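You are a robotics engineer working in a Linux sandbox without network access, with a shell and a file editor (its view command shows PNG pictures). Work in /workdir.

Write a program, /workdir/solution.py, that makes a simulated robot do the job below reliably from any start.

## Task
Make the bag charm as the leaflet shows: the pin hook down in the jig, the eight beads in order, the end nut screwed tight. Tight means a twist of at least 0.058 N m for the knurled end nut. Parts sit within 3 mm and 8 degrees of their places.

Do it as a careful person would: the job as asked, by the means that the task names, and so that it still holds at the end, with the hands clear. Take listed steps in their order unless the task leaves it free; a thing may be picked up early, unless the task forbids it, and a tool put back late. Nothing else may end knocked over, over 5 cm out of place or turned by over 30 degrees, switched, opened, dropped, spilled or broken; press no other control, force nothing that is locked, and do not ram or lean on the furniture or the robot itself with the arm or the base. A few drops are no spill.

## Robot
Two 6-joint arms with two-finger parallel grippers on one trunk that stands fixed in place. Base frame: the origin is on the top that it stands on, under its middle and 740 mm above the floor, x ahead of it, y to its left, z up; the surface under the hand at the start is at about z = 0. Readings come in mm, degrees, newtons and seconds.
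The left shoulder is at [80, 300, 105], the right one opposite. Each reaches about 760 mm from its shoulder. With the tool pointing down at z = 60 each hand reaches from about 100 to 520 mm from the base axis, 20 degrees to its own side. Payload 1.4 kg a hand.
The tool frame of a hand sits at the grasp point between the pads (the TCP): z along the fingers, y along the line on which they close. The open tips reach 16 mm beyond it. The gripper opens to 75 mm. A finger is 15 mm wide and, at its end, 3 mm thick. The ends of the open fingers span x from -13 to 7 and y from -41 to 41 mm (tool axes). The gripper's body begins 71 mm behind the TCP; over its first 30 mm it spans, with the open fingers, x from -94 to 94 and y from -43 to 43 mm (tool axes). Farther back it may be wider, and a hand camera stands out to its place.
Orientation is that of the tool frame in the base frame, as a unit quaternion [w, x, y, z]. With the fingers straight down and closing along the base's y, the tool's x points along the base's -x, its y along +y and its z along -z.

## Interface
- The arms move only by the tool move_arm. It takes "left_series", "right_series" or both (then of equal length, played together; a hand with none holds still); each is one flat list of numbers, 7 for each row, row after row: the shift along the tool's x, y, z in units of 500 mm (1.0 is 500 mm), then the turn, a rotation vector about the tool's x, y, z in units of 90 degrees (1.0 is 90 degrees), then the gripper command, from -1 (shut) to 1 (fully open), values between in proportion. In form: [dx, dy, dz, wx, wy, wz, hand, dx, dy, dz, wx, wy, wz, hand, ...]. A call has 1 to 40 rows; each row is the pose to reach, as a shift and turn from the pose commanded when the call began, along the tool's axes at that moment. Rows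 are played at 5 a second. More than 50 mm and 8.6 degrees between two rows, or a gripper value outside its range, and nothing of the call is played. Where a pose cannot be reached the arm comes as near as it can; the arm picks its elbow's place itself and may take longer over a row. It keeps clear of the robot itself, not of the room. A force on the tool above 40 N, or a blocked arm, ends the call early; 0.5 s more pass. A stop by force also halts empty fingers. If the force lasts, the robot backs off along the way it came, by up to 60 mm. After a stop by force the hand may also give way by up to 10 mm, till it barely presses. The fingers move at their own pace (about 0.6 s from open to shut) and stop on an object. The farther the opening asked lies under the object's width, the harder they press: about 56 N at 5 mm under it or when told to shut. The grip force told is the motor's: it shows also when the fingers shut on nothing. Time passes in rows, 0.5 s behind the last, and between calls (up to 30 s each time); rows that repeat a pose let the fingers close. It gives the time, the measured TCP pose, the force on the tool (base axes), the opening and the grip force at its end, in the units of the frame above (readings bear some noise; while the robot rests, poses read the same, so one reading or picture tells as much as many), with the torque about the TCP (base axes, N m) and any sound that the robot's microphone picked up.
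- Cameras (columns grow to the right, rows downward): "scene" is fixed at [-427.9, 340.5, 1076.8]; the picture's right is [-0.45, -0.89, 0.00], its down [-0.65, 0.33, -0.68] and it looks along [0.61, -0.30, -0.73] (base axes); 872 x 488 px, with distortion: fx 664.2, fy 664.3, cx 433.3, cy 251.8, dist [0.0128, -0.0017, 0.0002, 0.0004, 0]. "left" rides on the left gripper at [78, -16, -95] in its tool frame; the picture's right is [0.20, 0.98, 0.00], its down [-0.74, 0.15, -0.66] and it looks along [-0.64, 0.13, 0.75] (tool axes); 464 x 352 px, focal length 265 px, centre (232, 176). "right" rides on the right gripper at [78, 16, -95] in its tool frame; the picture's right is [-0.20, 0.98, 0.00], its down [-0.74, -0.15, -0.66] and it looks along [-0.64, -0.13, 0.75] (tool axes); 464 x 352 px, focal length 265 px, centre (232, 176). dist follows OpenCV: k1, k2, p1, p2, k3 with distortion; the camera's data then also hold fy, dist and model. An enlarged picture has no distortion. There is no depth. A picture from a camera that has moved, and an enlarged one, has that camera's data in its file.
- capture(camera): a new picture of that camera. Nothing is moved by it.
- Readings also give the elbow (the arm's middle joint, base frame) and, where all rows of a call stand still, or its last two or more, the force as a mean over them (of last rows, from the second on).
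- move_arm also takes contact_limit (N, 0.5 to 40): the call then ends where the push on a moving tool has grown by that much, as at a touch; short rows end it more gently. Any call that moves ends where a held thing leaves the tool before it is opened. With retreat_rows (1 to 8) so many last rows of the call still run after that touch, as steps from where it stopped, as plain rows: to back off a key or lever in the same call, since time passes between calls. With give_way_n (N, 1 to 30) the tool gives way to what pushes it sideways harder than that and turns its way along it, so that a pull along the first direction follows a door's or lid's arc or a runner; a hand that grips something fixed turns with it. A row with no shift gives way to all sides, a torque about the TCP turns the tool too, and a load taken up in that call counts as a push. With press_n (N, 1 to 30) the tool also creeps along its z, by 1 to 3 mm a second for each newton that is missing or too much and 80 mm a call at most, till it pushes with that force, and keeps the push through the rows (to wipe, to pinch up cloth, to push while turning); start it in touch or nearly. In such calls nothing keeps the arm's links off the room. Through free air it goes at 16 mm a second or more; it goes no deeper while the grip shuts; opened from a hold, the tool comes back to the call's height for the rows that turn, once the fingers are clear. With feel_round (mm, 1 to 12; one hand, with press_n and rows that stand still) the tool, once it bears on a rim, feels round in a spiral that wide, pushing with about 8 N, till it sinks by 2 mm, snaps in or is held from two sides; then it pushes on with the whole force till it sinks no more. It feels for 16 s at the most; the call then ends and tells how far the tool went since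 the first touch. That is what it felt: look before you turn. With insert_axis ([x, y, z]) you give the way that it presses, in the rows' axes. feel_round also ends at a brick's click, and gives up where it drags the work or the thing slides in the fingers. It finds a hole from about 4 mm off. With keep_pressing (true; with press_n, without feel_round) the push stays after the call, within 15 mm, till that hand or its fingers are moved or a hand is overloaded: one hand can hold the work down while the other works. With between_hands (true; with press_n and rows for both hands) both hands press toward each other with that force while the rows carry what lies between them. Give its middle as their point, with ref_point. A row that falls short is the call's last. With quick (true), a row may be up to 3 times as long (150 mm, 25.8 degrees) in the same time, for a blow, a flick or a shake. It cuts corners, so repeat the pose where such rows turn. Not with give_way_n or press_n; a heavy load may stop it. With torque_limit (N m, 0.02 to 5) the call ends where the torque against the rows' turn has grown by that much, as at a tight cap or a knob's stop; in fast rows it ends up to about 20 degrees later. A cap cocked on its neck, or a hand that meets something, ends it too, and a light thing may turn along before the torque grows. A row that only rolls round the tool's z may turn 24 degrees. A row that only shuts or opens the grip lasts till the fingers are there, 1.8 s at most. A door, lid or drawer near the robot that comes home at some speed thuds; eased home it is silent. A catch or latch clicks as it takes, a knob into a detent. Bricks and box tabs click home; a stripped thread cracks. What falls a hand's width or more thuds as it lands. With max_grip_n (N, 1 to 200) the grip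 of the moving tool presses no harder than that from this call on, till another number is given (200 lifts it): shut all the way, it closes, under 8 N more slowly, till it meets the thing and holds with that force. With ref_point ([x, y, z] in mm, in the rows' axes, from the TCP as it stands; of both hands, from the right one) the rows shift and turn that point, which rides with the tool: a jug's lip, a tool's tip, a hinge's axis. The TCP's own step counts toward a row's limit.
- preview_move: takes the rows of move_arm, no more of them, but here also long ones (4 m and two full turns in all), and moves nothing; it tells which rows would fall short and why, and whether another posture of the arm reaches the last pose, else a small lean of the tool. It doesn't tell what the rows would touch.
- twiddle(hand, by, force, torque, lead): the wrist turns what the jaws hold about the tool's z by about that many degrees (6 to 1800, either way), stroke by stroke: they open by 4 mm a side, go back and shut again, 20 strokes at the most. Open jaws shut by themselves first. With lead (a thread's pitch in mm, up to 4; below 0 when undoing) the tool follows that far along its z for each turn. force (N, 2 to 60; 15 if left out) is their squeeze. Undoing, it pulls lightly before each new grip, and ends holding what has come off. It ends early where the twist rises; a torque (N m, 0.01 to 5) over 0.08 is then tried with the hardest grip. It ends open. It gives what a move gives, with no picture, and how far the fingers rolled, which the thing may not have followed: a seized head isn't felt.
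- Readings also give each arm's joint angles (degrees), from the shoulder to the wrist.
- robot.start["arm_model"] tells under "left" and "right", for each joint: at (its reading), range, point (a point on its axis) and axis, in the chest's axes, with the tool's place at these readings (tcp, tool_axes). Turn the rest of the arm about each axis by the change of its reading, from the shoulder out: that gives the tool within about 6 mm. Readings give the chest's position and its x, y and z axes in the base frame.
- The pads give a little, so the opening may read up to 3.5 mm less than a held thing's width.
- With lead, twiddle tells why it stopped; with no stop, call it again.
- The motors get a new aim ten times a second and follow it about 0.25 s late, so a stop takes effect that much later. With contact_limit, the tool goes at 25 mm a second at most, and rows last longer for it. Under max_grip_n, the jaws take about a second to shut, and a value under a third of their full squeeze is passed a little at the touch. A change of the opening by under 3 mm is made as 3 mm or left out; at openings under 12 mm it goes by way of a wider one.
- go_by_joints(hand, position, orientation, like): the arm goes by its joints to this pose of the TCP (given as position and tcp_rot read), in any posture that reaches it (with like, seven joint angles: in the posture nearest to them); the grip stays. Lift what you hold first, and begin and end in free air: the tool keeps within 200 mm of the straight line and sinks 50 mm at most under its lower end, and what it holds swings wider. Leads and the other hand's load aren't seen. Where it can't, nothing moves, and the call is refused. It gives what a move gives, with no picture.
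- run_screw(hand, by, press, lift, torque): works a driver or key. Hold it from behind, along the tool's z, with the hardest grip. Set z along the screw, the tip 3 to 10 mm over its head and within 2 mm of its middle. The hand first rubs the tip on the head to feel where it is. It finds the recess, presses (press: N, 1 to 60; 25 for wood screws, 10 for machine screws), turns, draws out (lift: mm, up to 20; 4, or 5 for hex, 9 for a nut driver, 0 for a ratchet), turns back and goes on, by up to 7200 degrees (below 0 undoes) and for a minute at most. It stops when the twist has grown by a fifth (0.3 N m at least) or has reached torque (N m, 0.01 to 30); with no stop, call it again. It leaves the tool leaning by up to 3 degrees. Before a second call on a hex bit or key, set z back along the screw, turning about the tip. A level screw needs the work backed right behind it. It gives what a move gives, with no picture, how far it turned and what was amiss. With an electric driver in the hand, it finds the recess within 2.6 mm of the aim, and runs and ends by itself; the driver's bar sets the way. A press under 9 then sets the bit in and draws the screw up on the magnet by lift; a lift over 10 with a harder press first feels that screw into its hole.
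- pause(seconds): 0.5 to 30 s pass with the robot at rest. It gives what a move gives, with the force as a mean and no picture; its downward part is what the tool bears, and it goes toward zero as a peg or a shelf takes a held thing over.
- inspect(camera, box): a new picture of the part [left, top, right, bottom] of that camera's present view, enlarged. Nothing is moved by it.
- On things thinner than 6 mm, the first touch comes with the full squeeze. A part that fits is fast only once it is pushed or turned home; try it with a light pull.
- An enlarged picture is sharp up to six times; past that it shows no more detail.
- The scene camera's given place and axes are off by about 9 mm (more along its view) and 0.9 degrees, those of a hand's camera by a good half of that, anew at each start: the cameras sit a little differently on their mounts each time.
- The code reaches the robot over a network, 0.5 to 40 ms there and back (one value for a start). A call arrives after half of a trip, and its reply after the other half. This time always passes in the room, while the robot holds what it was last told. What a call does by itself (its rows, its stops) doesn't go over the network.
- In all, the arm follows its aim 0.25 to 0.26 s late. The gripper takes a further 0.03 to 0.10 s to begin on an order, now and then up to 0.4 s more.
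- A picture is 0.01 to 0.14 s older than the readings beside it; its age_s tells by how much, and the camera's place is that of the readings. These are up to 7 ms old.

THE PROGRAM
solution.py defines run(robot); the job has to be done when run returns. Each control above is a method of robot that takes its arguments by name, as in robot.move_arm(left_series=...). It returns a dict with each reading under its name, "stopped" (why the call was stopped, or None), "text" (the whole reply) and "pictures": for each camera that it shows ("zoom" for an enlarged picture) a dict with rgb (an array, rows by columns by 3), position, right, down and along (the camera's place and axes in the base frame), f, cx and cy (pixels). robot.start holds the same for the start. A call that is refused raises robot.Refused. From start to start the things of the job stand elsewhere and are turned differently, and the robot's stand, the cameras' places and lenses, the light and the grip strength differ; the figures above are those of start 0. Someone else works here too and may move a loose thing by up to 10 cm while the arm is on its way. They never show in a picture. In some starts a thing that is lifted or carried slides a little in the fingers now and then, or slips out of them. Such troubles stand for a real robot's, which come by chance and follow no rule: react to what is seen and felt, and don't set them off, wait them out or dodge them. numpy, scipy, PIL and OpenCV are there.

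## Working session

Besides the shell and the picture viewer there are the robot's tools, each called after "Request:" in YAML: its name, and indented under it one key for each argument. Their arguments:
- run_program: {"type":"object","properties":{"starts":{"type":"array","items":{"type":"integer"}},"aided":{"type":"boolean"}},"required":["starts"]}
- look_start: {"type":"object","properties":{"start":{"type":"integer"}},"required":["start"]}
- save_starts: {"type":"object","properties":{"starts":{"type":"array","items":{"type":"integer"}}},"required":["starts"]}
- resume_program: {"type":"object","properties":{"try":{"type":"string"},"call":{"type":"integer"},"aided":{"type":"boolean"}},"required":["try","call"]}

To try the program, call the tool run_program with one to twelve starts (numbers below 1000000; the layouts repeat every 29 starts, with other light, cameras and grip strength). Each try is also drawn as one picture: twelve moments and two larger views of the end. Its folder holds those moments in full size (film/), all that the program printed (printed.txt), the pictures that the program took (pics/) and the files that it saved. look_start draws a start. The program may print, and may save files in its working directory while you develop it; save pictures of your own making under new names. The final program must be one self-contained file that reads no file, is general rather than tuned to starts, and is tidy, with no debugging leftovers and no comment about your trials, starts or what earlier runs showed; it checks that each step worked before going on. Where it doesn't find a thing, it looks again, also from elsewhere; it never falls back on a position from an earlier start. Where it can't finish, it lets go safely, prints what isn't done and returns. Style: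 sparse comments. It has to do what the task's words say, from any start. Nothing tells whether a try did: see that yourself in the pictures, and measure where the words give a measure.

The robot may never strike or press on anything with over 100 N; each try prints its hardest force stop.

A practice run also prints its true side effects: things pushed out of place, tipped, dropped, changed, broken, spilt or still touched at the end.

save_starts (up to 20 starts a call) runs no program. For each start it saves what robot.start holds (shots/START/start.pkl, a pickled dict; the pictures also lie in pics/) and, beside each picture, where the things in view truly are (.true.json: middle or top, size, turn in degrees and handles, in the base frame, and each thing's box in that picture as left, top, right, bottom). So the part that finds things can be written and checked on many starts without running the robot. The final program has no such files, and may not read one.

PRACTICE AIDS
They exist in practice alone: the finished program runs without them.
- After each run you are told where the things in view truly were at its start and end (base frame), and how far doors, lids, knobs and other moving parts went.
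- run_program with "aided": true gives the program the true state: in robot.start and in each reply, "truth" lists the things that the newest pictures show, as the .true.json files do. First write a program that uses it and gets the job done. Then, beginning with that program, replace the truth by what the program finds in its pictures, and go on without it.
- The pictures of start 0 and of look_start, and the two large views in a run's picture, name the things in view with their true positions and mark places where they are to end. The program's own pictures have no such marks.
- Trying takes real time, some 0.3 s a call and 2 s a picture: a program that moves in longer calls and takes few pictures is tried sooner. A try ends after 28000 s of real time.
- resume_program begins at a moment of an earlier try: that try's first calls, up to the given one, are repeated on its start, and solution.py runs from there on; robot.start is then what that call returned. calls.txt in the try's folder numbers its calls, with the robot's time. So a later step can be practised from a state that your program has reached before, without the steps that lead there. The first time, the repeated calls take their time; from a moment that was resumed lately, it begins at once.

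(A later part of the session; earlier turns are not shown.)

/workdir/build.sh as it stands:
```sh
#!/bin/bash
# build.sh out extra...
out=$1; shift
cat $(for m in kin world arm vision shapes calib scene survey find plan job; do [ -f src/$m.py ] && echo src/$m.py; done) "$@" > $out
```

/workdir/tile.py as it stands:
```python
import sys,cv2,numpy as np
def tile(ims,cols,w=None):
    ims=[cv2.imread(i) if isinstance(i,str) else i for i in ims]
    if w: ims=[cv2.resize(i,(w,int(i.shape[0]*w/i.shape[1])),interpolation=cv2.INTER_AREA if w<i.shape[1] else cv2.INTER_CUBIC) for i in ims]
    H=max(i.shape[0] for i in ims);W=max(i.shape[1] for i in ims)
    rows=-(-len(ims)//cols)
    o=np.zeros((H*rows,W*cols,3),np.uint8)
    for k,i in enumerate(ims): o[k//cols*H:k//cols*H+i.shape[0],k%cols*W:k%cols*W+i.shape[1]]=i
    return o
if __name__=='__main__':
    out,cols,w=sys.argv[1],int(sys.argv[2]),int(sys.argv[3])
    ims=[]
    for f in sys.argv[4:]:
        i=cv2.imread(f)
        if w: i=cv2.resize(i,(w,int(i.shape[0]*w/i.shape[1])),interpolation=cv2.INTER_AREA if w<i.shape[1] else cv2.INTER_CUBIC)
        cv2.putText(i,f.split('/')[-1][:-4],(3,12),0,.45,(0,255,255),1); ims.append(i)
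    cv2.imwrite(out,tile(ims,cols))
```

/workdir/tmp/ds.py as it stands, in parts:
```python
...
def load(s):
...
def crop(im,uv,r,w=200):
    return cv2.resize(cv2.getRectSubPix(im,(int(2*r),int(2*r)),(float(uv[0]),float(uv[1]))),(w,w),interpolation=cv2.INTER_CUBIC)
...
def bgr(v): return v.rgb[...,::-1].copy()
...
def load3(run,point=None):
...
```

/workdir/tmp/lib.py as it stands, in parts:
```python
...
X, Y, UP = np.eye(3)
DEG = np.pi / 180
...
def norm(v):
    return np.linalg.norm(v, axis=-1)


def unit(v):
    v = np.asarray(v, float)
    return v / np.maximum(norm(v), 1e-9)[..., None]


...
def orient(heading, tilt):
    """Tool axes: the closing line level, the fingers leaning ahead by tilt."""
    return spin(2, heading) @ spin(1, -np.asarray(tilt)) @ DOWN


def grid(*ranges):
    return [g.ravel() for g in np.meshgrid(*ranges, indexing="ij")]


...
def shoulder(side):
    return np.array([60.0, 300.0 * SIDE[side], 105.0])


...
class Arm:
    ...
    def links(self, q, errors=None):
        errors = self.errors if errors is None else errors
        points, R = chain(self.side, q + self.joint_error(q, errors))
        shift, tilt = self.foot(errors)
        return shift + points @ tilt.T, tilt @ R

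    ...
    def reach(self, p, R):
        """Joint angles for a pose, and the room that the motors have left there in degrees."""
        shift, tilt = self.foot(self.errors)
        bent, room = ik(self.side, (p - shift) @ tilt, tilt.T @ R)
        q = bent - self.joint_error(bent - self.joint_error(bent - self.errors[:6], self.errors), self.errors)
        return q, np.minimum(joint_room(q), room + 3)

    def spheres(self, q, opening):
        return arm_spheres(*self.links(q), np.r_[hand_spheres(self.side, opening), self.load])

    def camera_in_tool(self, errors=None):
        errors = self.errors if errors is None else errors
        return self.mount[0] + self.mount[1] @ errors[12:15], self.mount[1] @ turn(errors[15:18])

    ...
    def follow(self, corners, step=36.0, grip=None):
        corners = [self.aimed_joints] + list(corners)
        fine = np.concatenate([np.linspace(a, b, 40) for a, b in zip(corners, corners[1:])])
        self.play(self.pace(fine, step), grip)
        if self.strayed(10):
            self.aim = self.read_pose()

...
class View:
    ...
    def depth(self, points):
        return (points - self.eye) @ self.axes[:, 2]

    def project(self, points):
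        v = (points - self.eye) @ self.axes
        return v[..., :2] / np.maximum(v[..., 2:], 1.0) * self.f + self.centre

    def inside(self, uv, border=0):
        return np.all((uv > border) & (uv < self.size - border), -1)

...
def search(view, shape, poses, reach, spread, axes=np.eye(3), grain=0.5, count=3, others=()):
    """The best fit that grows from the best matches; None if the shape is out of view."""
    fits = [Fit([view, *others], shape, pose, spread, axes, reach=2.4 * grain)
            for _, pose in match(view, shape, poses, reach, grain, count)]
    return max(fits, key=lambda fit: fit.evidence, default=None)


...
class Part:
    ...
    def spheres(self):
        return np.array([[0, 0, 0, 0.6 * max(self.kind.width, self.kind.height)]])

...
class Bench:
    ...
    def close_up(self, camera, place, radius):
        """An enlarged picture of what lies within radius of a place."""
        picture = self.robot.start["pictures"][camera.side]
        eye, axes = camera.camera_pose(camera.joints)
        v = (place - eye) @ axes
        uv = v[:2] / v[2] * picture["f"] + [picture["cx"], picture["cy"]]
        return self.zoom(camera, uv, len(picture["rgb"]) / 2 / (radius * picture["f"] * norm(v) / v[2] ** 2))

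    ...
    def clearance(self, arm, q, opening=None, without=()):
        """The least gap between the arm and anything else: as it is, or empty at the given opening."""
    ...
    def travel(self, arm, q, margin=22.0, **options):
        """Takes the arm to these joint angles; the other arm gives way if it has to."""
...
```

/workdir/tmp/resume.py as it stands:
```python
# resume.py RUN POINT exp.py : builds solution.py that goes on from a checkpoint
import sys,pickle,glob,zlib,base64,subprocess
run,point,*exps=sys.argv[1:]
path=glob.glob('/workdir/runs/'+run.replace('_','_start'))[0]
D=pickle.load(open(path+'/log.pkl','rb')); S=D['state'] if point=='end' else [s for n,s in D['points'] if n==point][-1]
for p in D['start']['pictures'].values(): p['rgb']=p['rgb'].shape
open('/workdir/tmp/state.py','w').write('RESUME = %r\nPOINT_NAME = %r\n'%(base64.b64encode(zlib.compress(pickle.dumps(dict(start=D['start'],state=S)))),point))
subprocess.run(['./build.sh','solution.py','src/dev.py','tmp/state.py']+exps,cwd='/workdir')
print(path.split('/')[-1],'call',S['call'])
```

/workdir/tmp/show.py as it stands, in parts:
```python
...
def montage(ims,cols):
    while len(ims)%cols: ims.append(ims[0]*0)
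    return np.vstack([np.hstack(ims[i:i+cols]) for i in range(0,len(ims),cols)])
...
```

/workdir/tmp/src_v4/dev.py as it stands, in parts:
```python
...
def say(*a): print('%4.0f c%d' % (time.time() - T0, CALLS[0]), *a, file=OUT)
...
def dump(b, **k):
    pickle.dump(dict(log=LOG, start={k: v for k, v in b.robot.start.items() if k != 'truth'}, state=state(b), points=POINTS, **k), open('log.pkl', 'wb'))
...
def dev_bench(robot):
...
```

```bash
cd /workdir && grep -n -B14 -A14 "leant" runs/026_start19/out.txt | cut -c1-260 | head -120; cat tmp/show.py
```

```text
134- 502 c331  align(grasp(left hp[-2.3  0.3 13. ] axis[-0.51 -0.01 -0.86] open36) [281.46 101.26 194.01] arr [281.46 101.26 184.01] 30 (,([281.46 101.26 180.01],arr))) -> arr
135- 504 c332       go left [274.9 106.6 192.8] err [-0.6  0.7 -0. ] F [1.2, 0.0, -0.2] open 19.5
136- 507 c333       go left [274.9 106.6 172.8] err [-0.1 -0.2 -0. ] F [0.9, -0.6, 2.4] open 19.5
137- 507 c333  lower(grasp(left hp[-2.3  0.3 12.7] axis[-0.51 -0.01 -0.86] open36) ([281.46 101.26 183.01],[281.46 101.26 163.01]) arr) -> True
138- 507 c334   spot_held(v216 grasp(left hp[-2.3  0.3 12.7] axis[-0.51 -0.01 -0.86] open36) ([281.33 101.08 162.95],arr)) -> fit([281.  101.7 163.3] z[-0. -0.  1.] s0.59 e44 sh0.94)
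139- 507 c334  beside_pin(grasp(left hp[-2.3  0.3 12.7] axis[-0.51 -0.01 -0.86] open36)) -> False
140- 512 c335       go left [274.9 106.6 109.3] err [-0.9  0.1  0.4] F [0.7, -0.4, 0.7] open 19.5
141- 514 c338  confirm(white@[281.5 101.3  74.5] z[-0. -0.  1.]) -> fit([281.9 101.4  74.9] z[ 0.01 -0.01  1.  ] s0.63 e54 sh1.00)
142- 515 c339 TRUTH charm [280 100  93] y-90 t0
143- 515 c339 checkpoint thread4
144- 515 c339 STEP thread orange
145- 517 c341  examine(orange@[173.3  83.4  11.5] z[0. 0. 1.]) -> True
146- 520 c341  plan(orange@[172.9  82.6  11.6] z[-0. -0.  1.]) -> grasp(left hp[-0.5  0.  11. ] axis[-0.57  0.   -0.82] open41)
147- 524 c343   refit(orange@[172.9  82.6  11.6] z[-0. -0.  1.] (v219)) -> None
148: 525 c344    TEXT move_arm the left forearm leant on something, up to 7 N
149- 525 c344      AT [('left', [191.6, 81.6, 36.4], [0.168, 0.861, 0.406, -0.258]), ('right', [299.8, -69.5, 219.1], [-0.275, 0.703, -0.571, -0.323])]
150- 525 c344    STRAYED left 10.4 mm 2.9 deg rows 4 [-45.6   -8.34 134.61  43.87  34.64  80.83] [-45.59  -7.47 134.63  45.89  34.55  80.89]
151: 526 c345    TEXT move_arm the left forearm leant on something, up to 14 N
152- 526 c345      AT [('left', [191.4, 79.8, 34.8], [0.169, 0.862, 0.403, -0.258]), ('right', [299.8, -69.5, 219.1], [-0.275, 0.703, -0.571, -0.323])]
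153- 526 c345    STRAYED left 22.8 mm 5.9 deg rows 2 [-45.91  -8.03 134.78  43.18  34.66  80.83] [-45.89  -6.98 135.06  47.74  34.56  80.83]
154: 528 c346    TEXT move_arm the left forearm leant on something, up to 16 N
155- 528 c346      AT [('left', [190.7, 80.9, 32.6], [0.163, 0.861, 0.406, -0.26]), ('right', [299.8, -69.4, 219.1], [-0.275, 0.703, -0.571, -0.323])]
156- 528 c346    STRAYED left 33.5 mm 8.1 deg rows 3 [-45.85  -7.44 134.72  43.41  34.66  80.75] [-45.87  -6.72 135.43  50.11  34.56  80.79]
157- 528 c346       go left [182.8  95.   32.6] err [ 7.7 -7.7  0.2] F [-1.3, -3.1, 7.9] open 42.5
158- 528 c347   refit(orange@[173.5  82.7  11.6] z[0. 0. 1.] (v219,v220)) -> None
159: 530 c348    TEXT move_arm the left forearm leant on something, up to 24 N
160- 530 c348      AT [('left', [187.6, 66.6, 23.8], [0.187, 0.861, 0.398, -0.258]), ('right', [299.8, -69.4, 219.1], [-0.275, 0.703, -0.571, -0.323])]
161- 530 c348    STRAYED left 54.1 mm 13.1 deg rows 3 [-48.4   -7.4  137.66  35.79  34.77  77.6 ] [-48.57  -5.97 138.68  46.48  34.6   77.59]
162: 533 c349    TEXT move_arm the left forearm leant on something, up to 36 N | hardest press of base, trunk or arm so far: 36 N
163- 533 c349      AT [('left', [190.4, 62.6, 20.9], [0.192, 0.861, 0.396, -0.255]), ('right', [299.8, -69.4, 219.1], [-0.275, 0.703, -0.571, -0.323])]
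164- 533 c349    STRAYED left 78.8 mm 18.9 deg rows 3 [-48.64  -6.55 137.79  33.98  34.57  77.34] [-48.6   -4.81 139.52  49.52  34.17  77.58]
165: 536 c350    TEXT move_arm the left forearm leant on something, up to 44 N | hardest press of base, trunk or arm so far: 44 N | stops so far: 1 | stopped in row 4 (left hand): the arm was blocked (forearm on something outside); the commanded pose is now th
166- 536 c350      AT [('left', [198.4, 55.9, 22.9], [0.21, 0.864, 0.388, -0.245]), ('right', [300.0, -69.6, 219.1], [-0.275, 0.703, -0.571, -0.322])]
167- 536 c350  take(grasp(left hp[-0.5  0.  11. ] axis[-0.57  0.   -0.82] open41)) TROUBLE stopped in row 4 (left hand): the arm was blocked (forearm on something outside); the commanded pose is now the measured one
168- 536 c350 MISHAP thread stopped in row 4 (left hand): the arm was blocked (forearm on something outside); the commanded pose is now the measured one
169- 536 c350 STEP traced
170- 537 c351    TEXT move_arm hardest press of base, trunk or arm so far: 44 N | stops so far: 1
171- 537 c351    STRAYED left 9.3 mm 2.7 deg rows 4 [-45.01  -8.55 134.47  42.19  34.83  81.95] [-45.09  -9.13 134.74  39.76  34.98  81.92]
172- 537 c351   let_go() -> None
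173- 541 c352    TEXT move_arm hardest press of base, trunk or arm so far: 44 N | stops so far: 1
174- 541 c352    STRAYED left 10.8 mm 2.8 deg rows 30 [ 58.7  -20.44 103.56  80.64  -3.84   0.94] [ 60.19 -20.56 105.96  78.95  -0.77   1.8 ]
175- 541 c352   park(left) -> None
176- 544 c353    TEXT move_arm hardest press of base, trunk or arm so far: 44 N | stops so far: 1
177- 544 c353   park(right) -> None
178- 546 c354    TEXT move_arm hardest press of base, trunk or arm so far: 44 N | stops so far: 1
179- 548 c357    TEXT move_arm hardest press of base, trunk or arm so far: 44 N | stops so far: 1
import sys,pickle,glob,cv2,numpy as np
def render(e,w=340):
    im=cv2.imdecode(e['png'],1)[...,::-1].copy(); k=w/im.shape[1]
    im=cv2.resize(im,None,fx=k,fy=k,interpolation=cv2.INTER_AREA); s=''
    for uv,score,_ in e['marks'].values():
        for u in (uv*k).astype(int): im[max(u[1],0):u[1]+1,max(u[0],0):u[0]+1]=(0,255,0)
        s+=' %.2f'%score
    cv2.putText(im,'%d %s %s%s'%(e['n'],e['side'][0],e['tag'][:10],s[:22]),(2,12),0,.42,(0,255,255),1)
    out=np.zeros((int(w*352/464),w,3),np.uint8); h=min(len(out),len(im)); out[:h,:im.shape[1]]=im[:h,:w]; return out
def montage(ims,cols):
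    while len(ims)%cols: ims.append(ims[0]*0)
    return np.vstack([np.hstack(ims[i:i+cols]) for i in range(0,len(ims),cols)])
if __name__=='__main__':
    ims=[];w=340
    for a in sys.argv[1:]:
        if a[0]=='w': w=int(a[1:])
        elif '_' in a: L=pickle.load(open(glob.glob('/workdir/runs/'+a.replace('_','_start'))[0]+'/log.pkl','rb'))['log']
        elif a[0].isalpha(): ims+=[render(e,w) for e in L if e['tag']==a]
        elif '-' in a: i,j=map(int,a.split('-')); ims+=[render(e,w) for e in L[i:j+1]]
        else: ims.append(render(L[int(a)],w))
    cv2.imwrite('/workdir/tmp/o.png',montage(ims,min(len(ims),1380//w)))
```

```bash
cd /workdir && sed -n 180,215p runs/026_start19/out.txt | grep -v "hardest press" | cut -c1-220; ls runs/026_start19 runs/026_start19/film | head -40; cd tmp; cat > t49.py <<'E'
from ds import *
b,V=load3('026_19','thread4')
a=b.arms['left']
for q in [[-45.6,-8.34,134.61,43.87,34.64,80.83],[-45.91,-8.03,134.78,43.18,34.66,80.83],[-45.85,-7.44,134.72,43.41,34.66,80.75],[-48.4,-7.4,137.66,35.79,34.77,77.6],[-48.64,-6.55,137.79,33.98,34.57,77.34]]:
    P,R=a.links(np.array(q)*DEG)
    print(P[2:].round(0).tolist(), norm((P[2:]-shoulder('left'))[:,:2]).round(0), R[:,0].round(2), R[:,2].round(2))
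print(b.jig[0],b.rest[0],[p[0] for p in b.boards], b.leaflet)
E
python t49.py
```

```text
 549 c359    stance(1.80) -> ([281.57 102.43  34.14],arr)
 550 c359    crown_grasp(pin@[281.5 101.3  33.5] z[-0. -0.  1.] [281.46 101.26 168.01]) -> (grasp(left hp[ 0.   0.  13.3] axis[-0.5   0.   -0.87] open26),arr)
 553 c362       go left [276.9 112.7 179.9] err [ 0.4 -0.3 -0.5] F [-0.3, 1.7, -0.6] open 35.9
 554 c365       go left [276.3 111.8 179.1] err [-0.2  0.5 -0.4] F [1.1, -0.9, 0.9] open 35.9
 556 c366       shut left 25 -> 2.3
 560 c368       go left [276.1 105.1 178.8] err [ 0.   0.5 -0. ] F [-1.7, 0.3, 0.2] open 2.3
 562 c370    nudge(grasp(left hp[ 0.   0.  13.3] axis[-0.5   0.   -0.87] open36) (,([281.59 107.61 168.54],arr)) ([281.59 107.61 168.54],arr) ([281.46 101.26 168.01],arr)) -> None
 564 c373    stance(2.00) -> ([281.62 101.57  34.52],arr)
 564 c373   straighten() -> None
 564 c373  recover() -> None
 565 c374 TRUTH charm [280 100  93] y-90 t0
 565 c374 checkpoint traced4
 565 c374 STEP thread orange
 570 c378  examine(orange@[171.3  83.3   9.1] z[0. 0. 1.]) -> False
 622 c416   hunt(orange (v230,v231,v232) [171.29  83.28   9.05] 5) -> orange@[193.6  56.2  11.6] z[-0.  0.  1.]
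 622 c416  find_part(orange [171.29  83.28   9.05]) -> orange@[193.6  56.2  11.6] z[-0.  0.  1.]
 624 c418  examine(orange@[193.6  56.2  11.6] z[-0.  0.  1.]) -> True
 628 c418  plan(orange@[194.4  56.4  11.6] z[-0.  0.  1.]) -> grasp(left hp[-0.5  0.  11. ] axis[-0.57  0.   -0.82] open41)
runs/026_start19:
calls.txt
film
film.png
log.pkl
out.txt
pics
printed.txt
solution.py

runs/026_start19/film:
00_0s.png
01_39s.png
02_106s.png
03_152s.png
04_242s.png
05_319s.png
06_472s.png
07_603s.png
08_703s.png
09_792s.png
10_976s.png
11_1070s.png
[[213.0, 149.0, 270.0], [221.0, 141.0, 197.0], [191.0, 88.0, 37.0]] [215. 227. 249.] [ 0.51  0.64 -0.58] [-0.32 -0.49 -0.81]
[[213.0, 148.0, 269.0], [221.0, 139.0, 196.0], [191.0, 86.0, 35.0]] [216. 227. 251.] [ 0.52  0.63 -0.58] [-0.32 -0.49 -0.81]
[[214.0, 146.0, 267.0], [222.0, 139.0, 194.0], [190.0, 87.0, 33.0]] [217. 228. 249.] [ 0.51  0.64 -0.58] [-0.32 -0.48 -0.82]
[[203.0, 144.0, 255.0], [215.0, 132.0, 183.0], [187.0, 73.0, 23.0]] [212. 228. 260.] [ 0.52  0.61 -0.59] [-0.3  -0.51 -0.8 ]
[[204.0, 142.0, 252.0], [216.0, 129.0, 180.0], [190.0, 69.0, 21.0]] [214. 231. 265.] [ 0.53  0.61 -0.59] [-0.3  -0.52 -0.8 ]
[281.46 101.26   0.01] [450.08 -27.13  -0.02] [array([306.32, -89.07,  -0.03]), array([302.6 , 285.48,  -0.01])] (array([558., 142.,   0.]), np.float64(-1.639015170346994))
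```

View /workdir/shots/19/pics/000_scene.png

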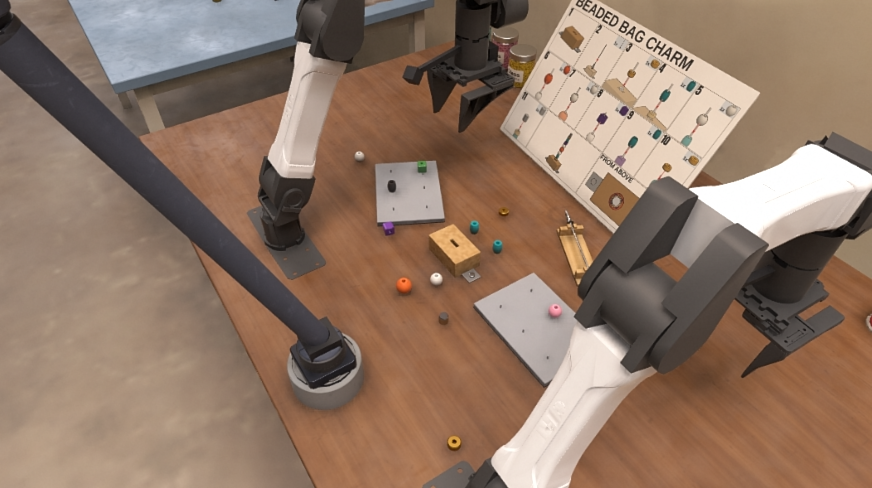

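```bash
cd /workdir && ./build.sh tmp/lib.py && cd tmp && cat > t50.py <<'E'
from ds import *
import show
ims=[]
for run in ['026_19','026_3','026_0']:
    b,V=load3(run)
    c=[]
    for v in V:
        if v.f>1900: continue
        for arm,q,o in v.hands:
            if arm is v.camera: continue
            P,R=arm.links(q); uv=v.project(P[3])
            out=unit(np.cross(np.cross(UP,(P[3]-shoulder(arm.side))*[1,1,0]),P[2]-P[3]))
            r=130*v.f/v.depth(P[3])
            if v.depth(P[3])>150 and v.inside(uv,r*.5) and r>50: c.append((abs(out@unit(P[3]-v.eye)),v,arm,q,o,r))
    c.sort(key=lambda x:x[0])
    print(run,len(c),[round(x[0],2) for x in c[:8]])
    for _,v,arm,q,o,r in c[:4]:
        im=bgr(v); C,rad=arm.spheres(q,o); k=340/(2*r); P,R=arm.links(q); u0=v.project(P[3])
        im=crop(im,u0,r,340)
        for cc,rr in zip(C,rad):
            if rr>10: cv2.circle(im,tuple(((v.project(cc)-u0)*k+170).astype(int)),int(rr*v.f/v.depth(cc)*k),(0,255,0),1)
        ims.append(im)
cv2.imwrite('o.png',show.montage(ims,4))
E
OMP_NUM_THREADS=1 python t50.py
```

```text
026_19 3 [np.float64(0.26), np.float64(0.6), np.float64(0.77)]
026_3 7 [np.float64(0.21), np.float64(0.74), np.float64(0.74), np.float64(0.74), np.float64(0.74), np.float64(0.83), np.float64(0.9)]
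026_0 7 [np.float64(0.18), np.float64(0.19), np.float64(0.19), np.float64(0.24), np.float64(0.62), np.float64(0.62), np.float64(0.64)]
```

View /workdir/tmp/o.png

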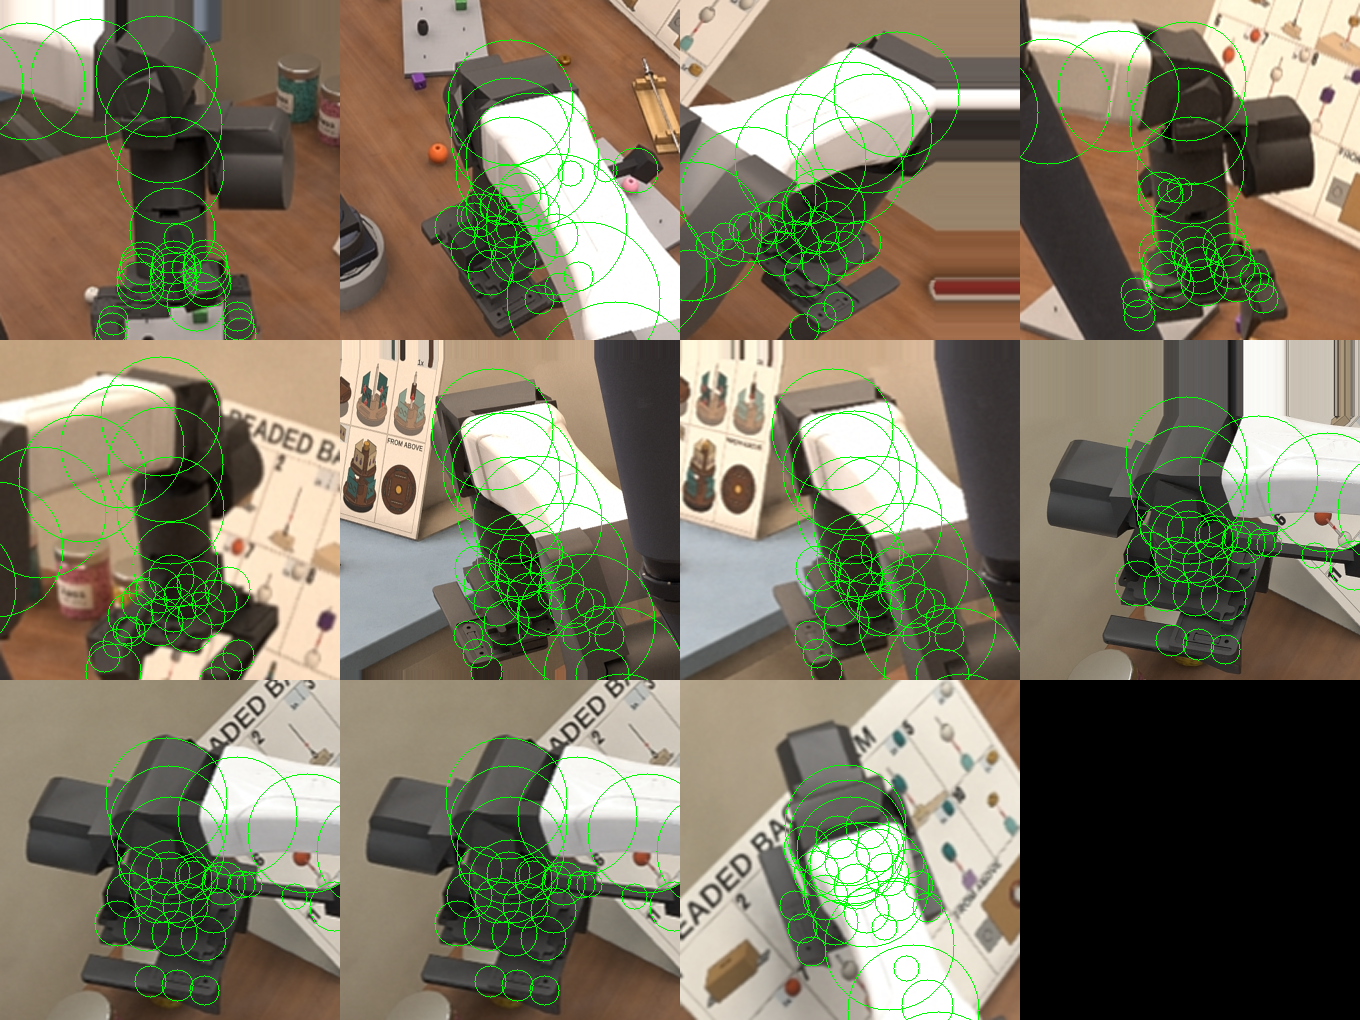

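```bash
cd /workdir && cat > src/exp14.py <<'E'
def run(robot):
    b=dev_bench(robot); L,Rr=b.arms['left'],b.arms['right']
    out=[]
    for heading,tilt,op in ((0,15,75),(90,10,75),(0,15,26),(90,10,26)):
        q,room=Rr.reach(np.array([300.,-170,170]),orient(heading*DEG,tilt*DEG)); say(room)
        Rr.follow([q],grip=op)
        P,R=Rr.links(Rr.joints); target=P[4]-90*R[:,2]-30*R[:,0]
        for k,m in enumerate((lambda w:-3*np.abs(w[:,2])+3*w[:,1],)):
            hd,tl=grid(np.arange(0,360,10)*DEG,np.arange(-20,75,5)*DEG); RR=orient(hd,tl); place,axes=L.camera_in_tool(); way=RR@unit(axes@[0,-.2,1]); eye=target-400*way
            qq,room=L.reach(eye-RR@place,RR); ok=(room>6)&((eye-RR@place)[:,2]>120)&(b.clearance(L,qq,75)>25)
            i=np.argmax(np.where(ok,m(-way),-99)); say(way[i],ok[i])
            b.travel(L,qq[i],grip=75)
            b.close_up(L,target,130)
    dump(b)
E
python tmp/resume.py 026_0 take_stock0 src/exp14.py; ls runs | tail -3
```

```text
026_start0 call 172
026_start19
026_start3
026_start5
```

```bash
cd /workdir && python tmp/resume.py 026_19 take_stock0 src/exp14.py
```

```text
026_start19 call 197
```

Request:
resume_program:
  try: "026_start19"
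  call: 197

```text
start 19: the program ran to its end; ended at 180 s after 12 calls; force stops 0; side effects: none; picture: runs/027_start19/film.png
truly, at the start (base frame, mm): charm pin middle [458.0, -8.0, 22.0], turned -26.0 degrees; gold disc bead middle [417.0, 142.0, 5.0], turned -83.0 degrees; teal barrel bead middle [345.0, 132.0, 10.0], turned 42.0 degrees; white round bead middle [272.0, 424.0, 9.0], turned -66.0 degrees; large orange bead middle [172.0, 82.0, 12.0], turned 92.0 degrees; white round bead middle [224.0, 68.0, 9.0], turned -126.0 degrees; purple cube bead middle [218.0, 212.0, 9.0], turned 168.0 degrees; teal barrel bead middle [350.0, 72.0, 10.0], turned 52.0 degrees; gold disc bead middle [93.0, -177.0, 5.0], turned 106.0 degrees; knurled end nut middle [191.0, -4.0, 8.0], turned 94.0 degrees; green cube bead middle [353.0, 319.0, 19.0], turned -117.0 degrees; bead board middle [301.0, 284.0, 8.0], turned -117.0 degrees; black barrel bead middle [275.0, 298.0, 20.0], turned -117.0 degrees; pink round bead middle [335.0, -90.0, 19.0], turned -90.0 degrees; bead board middle [305.0, -90.0, 8.0], turned -90.0 degrees; leaflet middle [650.0, 139.0, 133.0], turned -94.0 degrees
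truly, at the end (base frame, mm): charm pin middle [458.0, -8.0, 22.0], turned -26.0 degrees; gold disc bead middle [417.0, 142.0, 5.0], turned -83.0 degrees; teal barrel bead middle [345.0, 132.0, 10.0], turned 42.0 degrees; white round bead middle [272.0, 424.0, 9.0], turned -66.0 degrees; large orange bead middle [172.0, 82.0, 12.0], turned 92.0 degrees; white round bead middle [224.0, 68.0, 9.0], turned -126.0 degrees; purple cube bead middle [218.0, 212.0, 9.0], turned 168.0 degrees; teal barrel bead middle [350.0, 72.0, 10.0], turned 52.0 degrees; gold disc bead middle [93.0, -177.0, 5.0], turned 106.0 degrees; knurled end nut middle [191.0, -4.0, 8.0], turned 94.0 degrees; pink round bead middle [335.0, -90.0, 19.0], turned -90.0 degrees; bead board middle [305.0, -90.0, 8.0], turned -90.0 degrees; pin rest middle [457.0, -11.0, 13.0], turned -116.0 degrees; black barrel bead middle [275.0, 298.0, 20.0], turned -117.0 degrees; bead board middle [301.0, 284.0, 8.0], turned -117.0 degrees; green cube bead middle [353.0, 319.0, 19.0], turned -117.0 degrees
```

```bash
cd /workdir && cat runs/027_start19/out.txt; cd tmp && cat > t51.py <<'E'
from ds import *
import show,sys
b,V=load3('027_19'); ims=[]
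for v in V:
    arm,q,o=v.hands[1]; k=1.45
    im=cv2.resize(bgr(v),None,fx=k,fy=k,interpolation=cv2.INTER_CUBIC); im=np.clip(255*(im/255.)**.6,0,255).astype(np.uint8); C,rad=arm.spheres(q,o)
    for cc,rr in zip(C,rad):
        if rr>8: cv2.circle(im,tuple((v.project(cc)*k).astype(int)),int(rr*v.f/v.depth(cc)*k),(0,255,0),1)
    ims.append(im[::-1,::-1])
cv2.imwrite('o.png',show.montage(ims,2))
E
OMP_NUM_THREADS=1 python t51.py
```

```text
  92 c197 14.448465527518053
  95 c198 [ 0.09 -1.   -0.01] True
  99 c200 6.013982796847671
 101 c201 [ 0.09 -1.   -0.01] True
 102 c203 14.448465527518053
 104 c204 [ 0.09 -1.   -0.01] True
 105 c206 6.013982796847671
 107 c207 [ 0.09 -1.   -0.01] True
```

View /workdir/tmp/o.png

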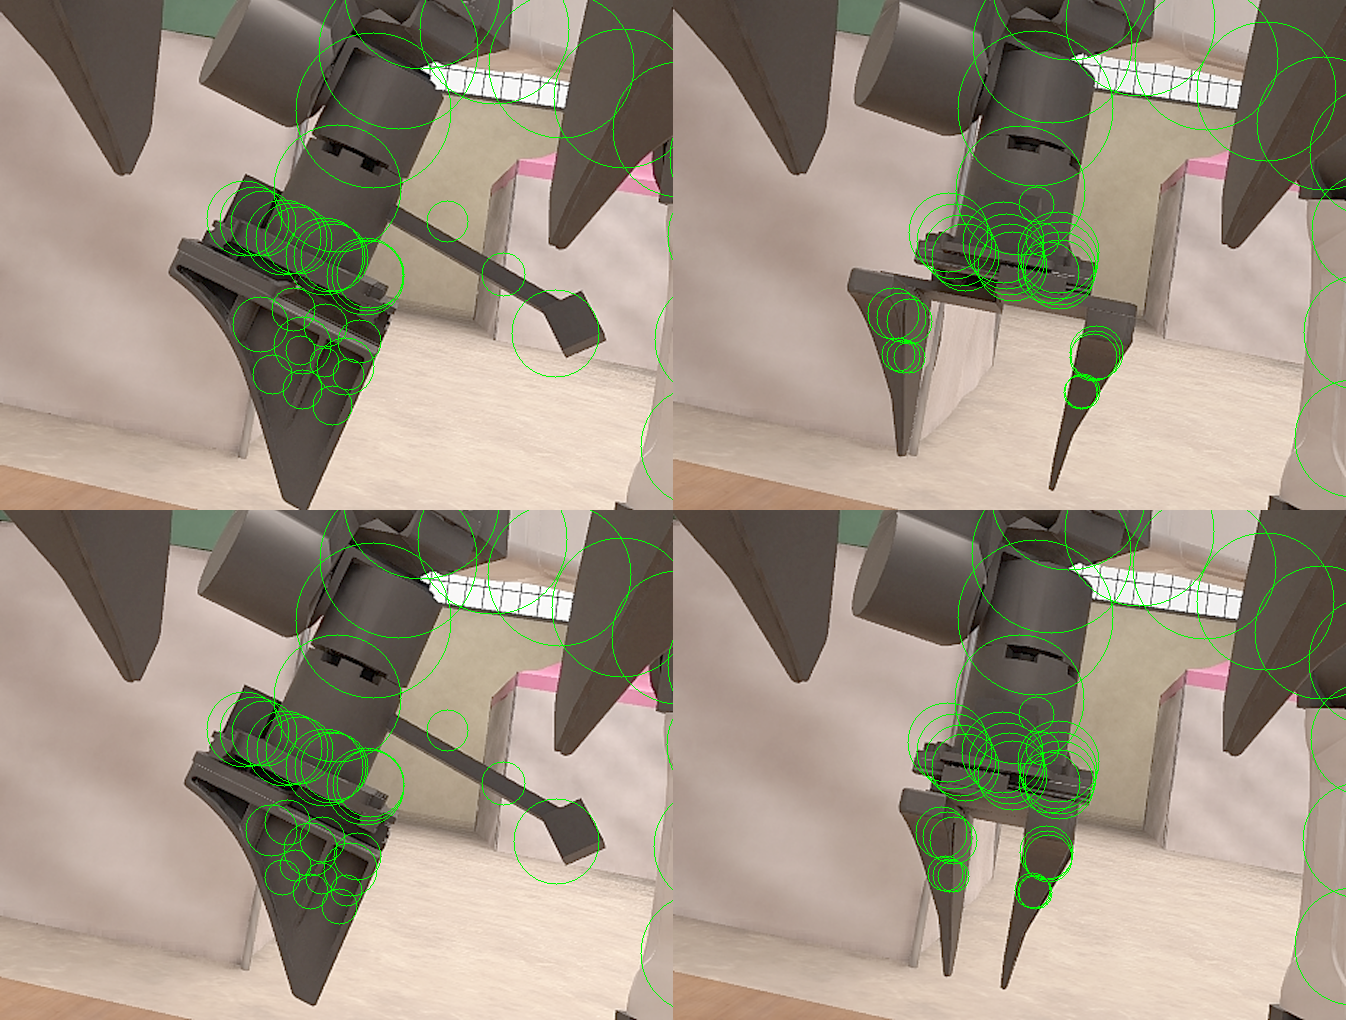

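```bash
cd /workdir && cat src/exp13.py src/exp12.py | cut -c1-220; ls runs | tr '\n' ' '; head -c 1500 runs/023_start*/out.txt | head -40; grep -n "reach" runs/026_start5/out.txt | cut -c1-330 | head -12
```

```text
import re
def preview(arm, joints, grip):
    points, axes = fk(arm.side, np.array(joints)); p, R = arm.aim
    rows = np.c_[(points - p) @ R / 500, rotvec(R.T @ axes) / (np.pi / 2), np.full(len(points), grip / 37.5 - 1)]
    return arm.robot.real.preview_move(**{arm.side + "_series": rows.ravel().tolist()})['text']
def run(robot):
    b = dev_bench(robot)
    b.leaflet = find_leaflet([b.make_view(b.scene, b.robot.start["pictures"]["scene"])])[0]
    for arm in b.arms.values(): arm.errors = arm.errors * 0; b.park(arm)
    data = []
    for side, place in (('right', (126, 272, 4.5)), ('left', (126, 272, 4.5)), ('left', (126, 206, 9)), ('left', (91, -178, 4.5))):
        arm = b.arms[side]; place = np.array(place, float); out = []
        for h in range(-180, 180, 15):
            for t in (-45, -30, -15, 0, 15, 30, 45):
                R = orient(h * DEG, t * DEG); p = place - R @ [1.4, 0, 14.8]
                q, room = arm.reach(np.array([p - d * R[:, 2] for d in (90, 50, 35, 25, 15, 10, 5, 0)]), R)
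                if room[1:].min() < 2: continue
                q = q[room > 0]; q0 = arm.aimed_joints
                up = q[0] + np.array([0, -.4, .08, .12, 0, 0])
                path = list(np.linspace(q0, up, 9)[1:]) + list(np.linspace(up, q[0], 4)[1:-1]) + list(q)
                text = preview(arm, path, 28); data.append((side, place, h, t, np.array(path), text))
                rows = re.search(r'row ([\d, ]+)', text)
                bad = [] if 'fall short' not in text else [int(x) - len(path) for x in rows[1].replace(',', ' ').split()]
                out.append('%d/%d:%s(%.0f)' % (h, t, 'ok' if not bad else '%d%s' % (bad[0], 'o' if 'other arm' in text else 'b' if 'body' in text else '?'), leeway(arm, q[-1], b.other(arm))))
        say(side, place, ' '.join(out))
    pickle.dump(dict(data=data, joints={s: a.joints for s, a in b.arms.items()}), open('guard.pkl', 'wb'))
def truth(b,tag,arm):
    r=b.robot.inspect(camera='right',box=[116,60,348,236]); T=r.get('truth') or []
    o=[]
    for n in ('nut','charm pin','purple'):
        t=[t for t in T if n in t['name']]
        o.append('%s %s y%s t%s'%(n[:3],t[0]['centre'],t[0]['yaw'],t[0]['tilt']) if t else '-')
    r=arm.reading; s=arm.side
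    say(tag,' | '.join(o),'F',r[s+'_force'],'T',r[s+'_torque'],arm.opening,r[s+'_finger_force'])
def run(robot):
    b=dev_bench(robot)
    try:
        arm=b.arms['left']; gp=np.array([-.3,-.4,13.]); span=120*DEG
        home=arm.aimed_pose; c=home[0]+home[1]@gp
        def at(a):
            S=spin(2,a); return arm.reach(c+S@(home[0]-c),S@home[1])[0]
        def now(): 
            M=arm.pose[1]@home[1].T; return np.arctan2(M[1,0],M[0,0])
        def aimed(): 
            M=arm.aimed_pose[1]@home[1].T; return np.arctan2(M[1,0],M[0,0])
        def stroke(to,rate=8.3,**k):
            a=aimed(); n=int(abs(to-a)/(rate*DEG))+1
            why=arm.play(at(np.linspace(a,to,n+1)[1:]),None,**k); return why
        truth(b,'begin',arm)
        arm.set_grip(0,max_grip_n=15); stroke(-80*DEG); truth(b,'15N %.0f'%(now()/DEG),arm)
        for grip,end in ((8,60),(15,40),(25,40),(40,40),(200,60),(200,100)):
            arm.set_grip(24); stroke(0); checkpoint(b,'g%d_%d'%(grip,end)); truth(b,'open',arm)
            arm.set_grip(0,max_grip_n=grip); truth(b,'shut',arm)
            for a in range(10,end+1,10):
                stroke(-a*DEG,5.1); truth(b,'%dN %.0f'%(grip,now()/DEG),arm)
        arm.set_grip(24); truth(b,'open',arm)
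    except Exception as e: say(traceback.format_exc())
    dump(b)
003_start6 004_start6 004_start7 005_start6 005_start7 006_start26 007_start0 007_start26 008_start11 008_start15 008_start17 008_start21 008_start25 008_start3 008_start5 008_start8 009_start15 009_start2 009_start26 009_start6 010_start0 010_start1 010_start11 010_start15 010_start19 010_start2 010_start24 010_start26 010_start3 010_start4 010_start5 010_start8 011_start2 011_start27 011_start9 012_start2 012_start27 012_start9 013_start2 013_start27 013_start9 014_start9 015_start9 016_start27 017_start27 018_start27 019_start27 020_start27 021_start27 022_start0 022_start15 022_start19 022_start3 022_start5 022_start9 023_start5 024_start5 025_start0 025_start11 025_start15 025_start19 025_start3 025_start5 026_start0 026_start11 026_start15 026_start19 026_start3 026_start5 027_start19    8 c2 right [126.  272.    4.5] 30/45:-10o(-82) 45/30:-10o(-73) 45/45:-10o(-73) 60/30:-10o(-68) 60/45:-8o(-68) 75/30:-10o(-68) 75/45:-6b(-59) 90/30:-9o(-64) 90/45:-6b(-46) 105/30:-7o(-52) 105/45:-6b(-32) 120/30:-10?(-44) 120/45:-10?(-22) 135/45:-10?(-15)
  26 c2 left [126.  272.    4.5] -165/-30:-13b(-81) -150/-45:-13b(-81) -150/-30:-13b(-78) -150/-15:-13b(-81) -135/-45:-12b(-64) -135/-30:-13b(-71) -135/-15:-12b(-71) -135/0:-13b(-73) -120/-45:-12?(-51) -120/-30:-12b(-56) -120/-15:-13b(-66) -120/0:-12b(-68) -105/-45:-12?(-44) -105/-30:-12?(-45) -105/-15:-12b(-53) -105/0:-13?(-65) -105/15:-13b(-68) -90/-45:-13?(-38) -90/-30:-12?(-40) -90/-15:-12b(-41) -90/0:-13b(-54) -90/15:-12b(-67) -75/-45:-9b(-30) -75/-30:-12?(-32) -75/-15:-12b(-46) -75/0:-12b(-41) -75/15:-12b(-57) -60/-45:-9b(-22) -60/-30:-12?(-32) -60/-15:-11b(-55) -60/0:-12b(-58) -60/15:-12b(-49) -45/-45:-9?(-16) -45/-30:-12?(-29) -45/-15:-11?(-59) -45/0:-12b(-74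) -45/15:-13?(-62) -30/-45:-9?(-12) -30/-30:-12?(-26) -30/-15:-11?(-58) -30/0:-12b(-78) -30/15:-13b(-71) -15/-45:-9?(-8) -15/-30:-12?(-22) -15/-15:-11?(-50) -15/0:-11b(-66) -15/15:-12b(-62) 0/-45:-9?(-12) 0/-30:-12?(-17) 0/-15:-11?(-40) 0/0:-12b(-48) 0/15:-12b(-44) 15/-45:-9b(-23) 15/-30:-12?(-23) 15/-15:-11b(-29) 15/0:-12b(-31) 15/15:-12b(-49) 30/-45:-9b(-32) 30/-30:-12?(-33) 30/-15:-12b(-33) 30/0:-12b(-42) 30/15:-12b(-58) 45/-45:-12?(-41) 45/-30:-11?(-41) 45/-15:-12b(-41) 45/0:-13b(-55) 45/15:-12b(-68) 60/-45:-12?(-45) 60/-30:-12b(-45) 60/-15:-12b(-54) 60/0:-117:    fit = search(view, kind.shape, upright_poses(kind, p), reach, [6, 6, 6, 0.01, 0.01, 1], count=2)
19:    for _, pose in match(view, shape, poses, reach, grain, count)]
416: 833 c645    TEXT move_arm left hand out of reach, approached as far as the arm can: row 2 (row 2: the arm would meet the robot's body; short by 6.0 mm and 0.0 degrees)
451: 894 c678    TEXT move_arm left hand out of reach, approached as far as the arm can: row 5 (row 5: the arm would meet the robot's body; short by 7.0 mm and 0.0 degrees)
454: 895 c680    TEXT move_arm left hand out of reach, approached as far as the arm can: row 1 (row 1: the arm would meet the robot's body; short by 5.0 mm and 0.0 degrees)
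483: 926 c699    TEXT move_arm left hand out of reach, approached as far as the arm can: row 2 (row 2: the arm would meet the robot's body; short by 10.0 mm and 0.0 degrees)
512: 957 c717    TEXT move_arm left hand out of reach, approached as far as the arm can: row 3 (row 3: the arm would meet the robot's body; short by 6.0 mm and 0.0 degrees)
553:1030 c763    TEXT move_arm left hand out of reach, approached as far as the arm can: row 1 (row 1: the arm would meet the robot's body; short by 4.0 mm and 0.0 degrees)
592:1105 c803    TEXT move_arm left hand out of reach, approached as far as the arm can: row 4 (row 4: the arm would meet the robot's body; short by 9.0 mm and 0.0 degrees)
617:1123 c814  restage(gold@[124.7 272.3   4.5] z[ 0. -0.  1.]) TROUBLE the gold part cannot be reached
618:1123 c814 MISHAP thread the gold part cannot be reached
650:1174 c848    TEXT move_arm left hand out of reach, approached as far as the arm can: row 2 (row 2: the arm would meet the robot's body; short by 10.0 mm and 0.0 degrees)
```

```bash
cd /workdir && cut -c1-2600 runs/024_start5/out.txt | head -5 | tr ' ' '\n' | grep -v "b(\|o(" | tr '\n' ' ' | cut -c1-1800; echo; sed -n 405,420p runs/026_start5/out.txt | cut -c1-250; grep -A1 "out of reach" runs/026_start5/out.txt | grep AT | cut -c1-120; python - <<'E'
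import pickle
D=pickle.load(open('/workdir/runs/024_start5/guard.pkl','rb'))['data']
for d in D[60:300:60]: print(d[:4],d[5][:700])
E
```

```text
 819 c637  plan(gold@[124.6 272.4   4.5] z[ 0. -0.  1.]) -> None
 819 c637   handy_way(left [404.4  139.41   0.  ] gold@[124.6 272.4   4.5] z[ 0. -0.  1.]) -> ([ 0.91 -0.42 -0.  ],1.00)
 819 c637   handy_way(right [148.93 -55.68   0.  ] gold@[124.6 272.4   4.5] z[ 0. -0.  1.]) -> ([ 0.34  0.94 -0.  ],1.00)
 820 c637   plan(gold@[124.6 272.4   4.5] z[ 0. -0.  1.]) -> None
 821 c637   plan(gold@[124.6 272.4   4.5] z[ 0. -0.  1.]) -> None
 821 c637   plan(gold@[124.6 272.4   4.5] z[ 0. -0.  1.]) -> None
 822 c637   plan(gold@[124.6 272.4   4.5] z[ 0. -0.  1.]) -> grasp(left hp[-1.5  0.  14. ] axis[ 0.64  0.   -0.77] open34)
 828 c638    park(right [-0.23  0.27  2.18  1.38  0.03 -0.02]) -> None
 830 c640    refit(gold@[124.6 272.4   4.5] z[ 0. -0.  1.] (v331)) -> None
 832 c643       go left [141.1 270.2  27.7] err [ 0.5 -0.3  0. ] F [-1.1, -0.4, -1.6] open 33.8
 833 c644    refit(gold@[123.8 272.7   4.5] z[ 0. -0.  1.] (v331,v332)) -> None
 833 c645    TEXT move_arm left hand out of reach, approached as far as the arm can: row 2 (row 2: the arm would meet the robot's body; short by 6.0 mm and 0.0 degrees)
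 833 c645      AT [('left', [136.7, 272.0, 23.1], [-0.333, 0.096, 0.938, 0.028]), ('right', [164.1, -452.9, 189.8], [0.086, 0.501, 0.858, -0.067])]
 833 c645   take(grasp(left hp[-1.5  0.  14. ] axis[ 0.64  0.   -0.77] open34)) TROUBLE the arm fell short of a pose
 833 c645  restage(gold@[124.6 272.4   4.5] z[ 0. -0.  1.]) TROUBLE the arm fell short of a pose
 833 c645 MISHAP thread the arm fell short of a pose
 833 c645      AT [('left', [136.7, 272.0, 23.1], [-0.333, 0.096, 0.938, 0.028]), ('right', [164.1, -452.9, 189.8], [0.0
 894 c678      AT [('left', [140.0, 273.6, 30.9], [-0.296, 0.06, 0.953, 0.015]), ('right', [165.2, -453.6, 190.2], [0.08
 895 c680      AT [('left', [140.1, 273.5, 30.8], [-0.296, 0.06, 0.953, 0.015]), ('right', [165.2, -453.6, 190.2], [0.08
 926 c699      AT [('left', [139.1, 269.1, 25.0], [-0.333, 0.174, 0.925, 0.055]), ('right', [164.3, -453.7, 190.3], [0.0
 957 c717      AT [('left', [134.0, 276.0, 19.5], [-0.336, 0.021, 0.941, 0.002]), ('right', [164.5, -454.4, 188.2], [0.0
1030 c763      AT [('left', [139.7, 264.4, 28.5], [-0.327, 0.274, 0.9, 0.092]), ('right', [163.2, -453.8, 190.8], [0.085
1105 c803      AT [('left', [143.6, 268.7, 36.5], [-0.293, 0.176, 0.938, 0.049]), ('right', [162.5, -453.3, 187.7], [0.0
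1174 c848      AT [('left', [136.7, 276.1, 26.7], [-0.295, -0.011, 0.955, -0.007]), ('right', [162.1, -453.0, 188.1], [0cut: runs/024_start5/out.txt: No such file or directory
Traceback (most recent call last):
  File "<stdin>", line 2, in <module>
FileNotFoundError: [Errno 2] No such file or directory: '/workdir/runs/024_start5/guard.pkl'
```

```bash
cd /workdir && ls runs/024_start5 runs/023_start5; ls tmp/t3[0-9].py tmp/t4*.py | tr '\n' ' '; grep -l guard.pkl tmp/*.py; python - <<'E'
import pickle
D=pickle.load(open('/workdir/runs/023_start5/guard.pkl','rb'))['data']
print(len(D))
for d in D[40:400:60]: print(d[:4],len(d[4]),d[5][:900]); print()
E
```

```text
runs/023_start5:
calls.txt
film
film.png
guard.pkl
out.txt
pics
printed.txt
solution.py

runs/024_start5:
pics
tmp/t30.py tmp/t31.py tmp/t32.py tmp/t33.py tmp/t4.py tmp/t40.py tmp/t41.py tmp/t42.py tmp/t43.py tmp/t44.py tmp/t45.py tmp/t46.py tmp/t47.py tmp/t48.py tmp/t49.py 248
('left', array([126. , 272. ,   4.5]), -75, 15) 17 left hand would fall short: row 5, 6, 7, 8, 9, 10, 11, 12, 13, 14, 15, 16, 17 (row 5: the arm would meet the robot's body; short by 22.0 mm and 13.0 degrees; no clear posture reaches the last pose from here)

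('left', array([126. , 272. ,   4.5]), 135, -30) 17 left hand would fall short: row 4, 5, 6, 7, 8, 9, 10, 11, 12, 13, 14, 15, 16, 17 (row 4: the arm would meet the robot's body; short by 11.0 mm and 3.0 degrees; no clear posture reaches the last pose from here)

('left', array([126., 206.,   9.]), -15, -15) 18 left hand would fall short: row 7, 8 (row 7: joint 4 at its end (1 is at the shoulder); short by 8.0 mm and 2.0 degrees; another posture of the arm reaches the last pose)

('left', array([  91. , -178. ,    4.5]), -75, 45) 18 left hand would fall short: row 11, 12, 13, 14, 15, 16, 17, 18 (row 11: the arm would meet the robot's body; short by 21.0 mm and 2.0 degrees; no clear posture reaches the last pose from here; it does with the tool turned by [-12.0, 5.0, -7.0] degrees about the base axes)
```

```bash
cd /workdir && python - <<'E'
import pickle,re
D=pickle.load(open('/workdir/runs/023_start5/guard.pkl','rb'))['data']
last=None
for side,place,h,t,path,text in D:
    if (side,tuple(place))!=last: print('\n',side,place); last=(side,tuple(place))
    rows=re.search(r'row ([\d, ]+)',text); bad=[int(x)-len(path) for x in rows[1].replace(',',' ').split()] if 'fall short' in text else []
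    if 0 not in bad or 'another posture' in text: print('%d/%d'%(h,t),'ok' if 0 not in bad else 'alt',end=' | ')
    elif side=='right': print('(%d/%d %s)'%(h,t,text[-90:]),end=' | ')
E
```

```text
 right [126.  272.    4.5]
(30/45 r arm; short by 33.0 mm and 3.0 degrees; no clear posture reaches the last pose from here)) | (45/30 r arm; short by 23.0 mm and 2.0 degrees; no clear posture reaches the last pose from here)) | (45/45 r arm; short by 14.0 mm and 1.0 degrees; no clear posture reaches the last pose from here)) | (60/30 r arm; short by 15.0 mm and 2.0 degrees; no clear posture reaches the last pose from here)) | (60/45 er arm; short by 3.0 mm and 0.0 degrees; no clear posture reaches the last pose from here)) | (75/30 r arm; short by 14.0 mm and 2.0 degrees; no clear posture reaches the last pose from here)) | (75/45  body; short by 32.0 mm and 0.0 degrees; no clear posture reaches the last pose from here)) | (90/30 r arm; short by 52.0 mm and 5.0 degrees; no clear posture reaches the last pose from here)) | (90/45  body; short by 32.0 mm and 0.0 degrees; no clear posture reaches the last pose from here)) | (105/30 r arm; short by 17.0 mm and 1.0 degrees; no clear posture reaches the last pose from here)) | (105/45  body; short by 22.0 mm and 0.0 degrees; no clear posture reaches the last pose from here)) | (120/30 r); short by 115.0 mm and 275.0 degrees; no clear posture reaches the last pose from here)) | (120/45 er); short by 95.0 mm and 237.0 degrees; no clear posture reaches the last pose from here)) | (135/45 er); short by 96.0 mm and 233.0 degrees; no clear posture reaches the last pose from here)) | 
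 left [126.  272.    4.5]
-45/-45 ok | -30/-45 ok | -15/-45 ok | 0/-45 ok | 15/-45 ok | 15/-30 ok | 15/-15 ok | 30/-45 ok | 30/-30 ok | 45/-45 ok | 
 left [126. 206.   9.]
-90/-45 ok | -75/-30 ok | -60/-30 ok | -45/-30 ok | -45/-15 ok | -30/-30 ok | -30/-15 ok | -30/0 ok | -15/-45 ok | -15/-30 ok | -15/-15 ok | -15/0 ok | 0/-45 ok | 0/-30 ok | 0/-15 ok | 0/0 alt | 15/-45 ok | 15/-30 ok | 15/-15 ok | 30/-45 ok | 30/-30 ok | 45/-45 ok | 
 left [  91.  -178.     4.5]
-150/45 ok | -135/30 ok | -135/45 ok | -120/30 ok | -120/45 ok | -105/30 ok | -105/45 ok | -90/45 ok | 15/-45 ok | 15/-30 ok | 15/-15 ok | 30/-45 ok | 30/-30 ok | 30/-15 ok | 30/0 ok | 
```

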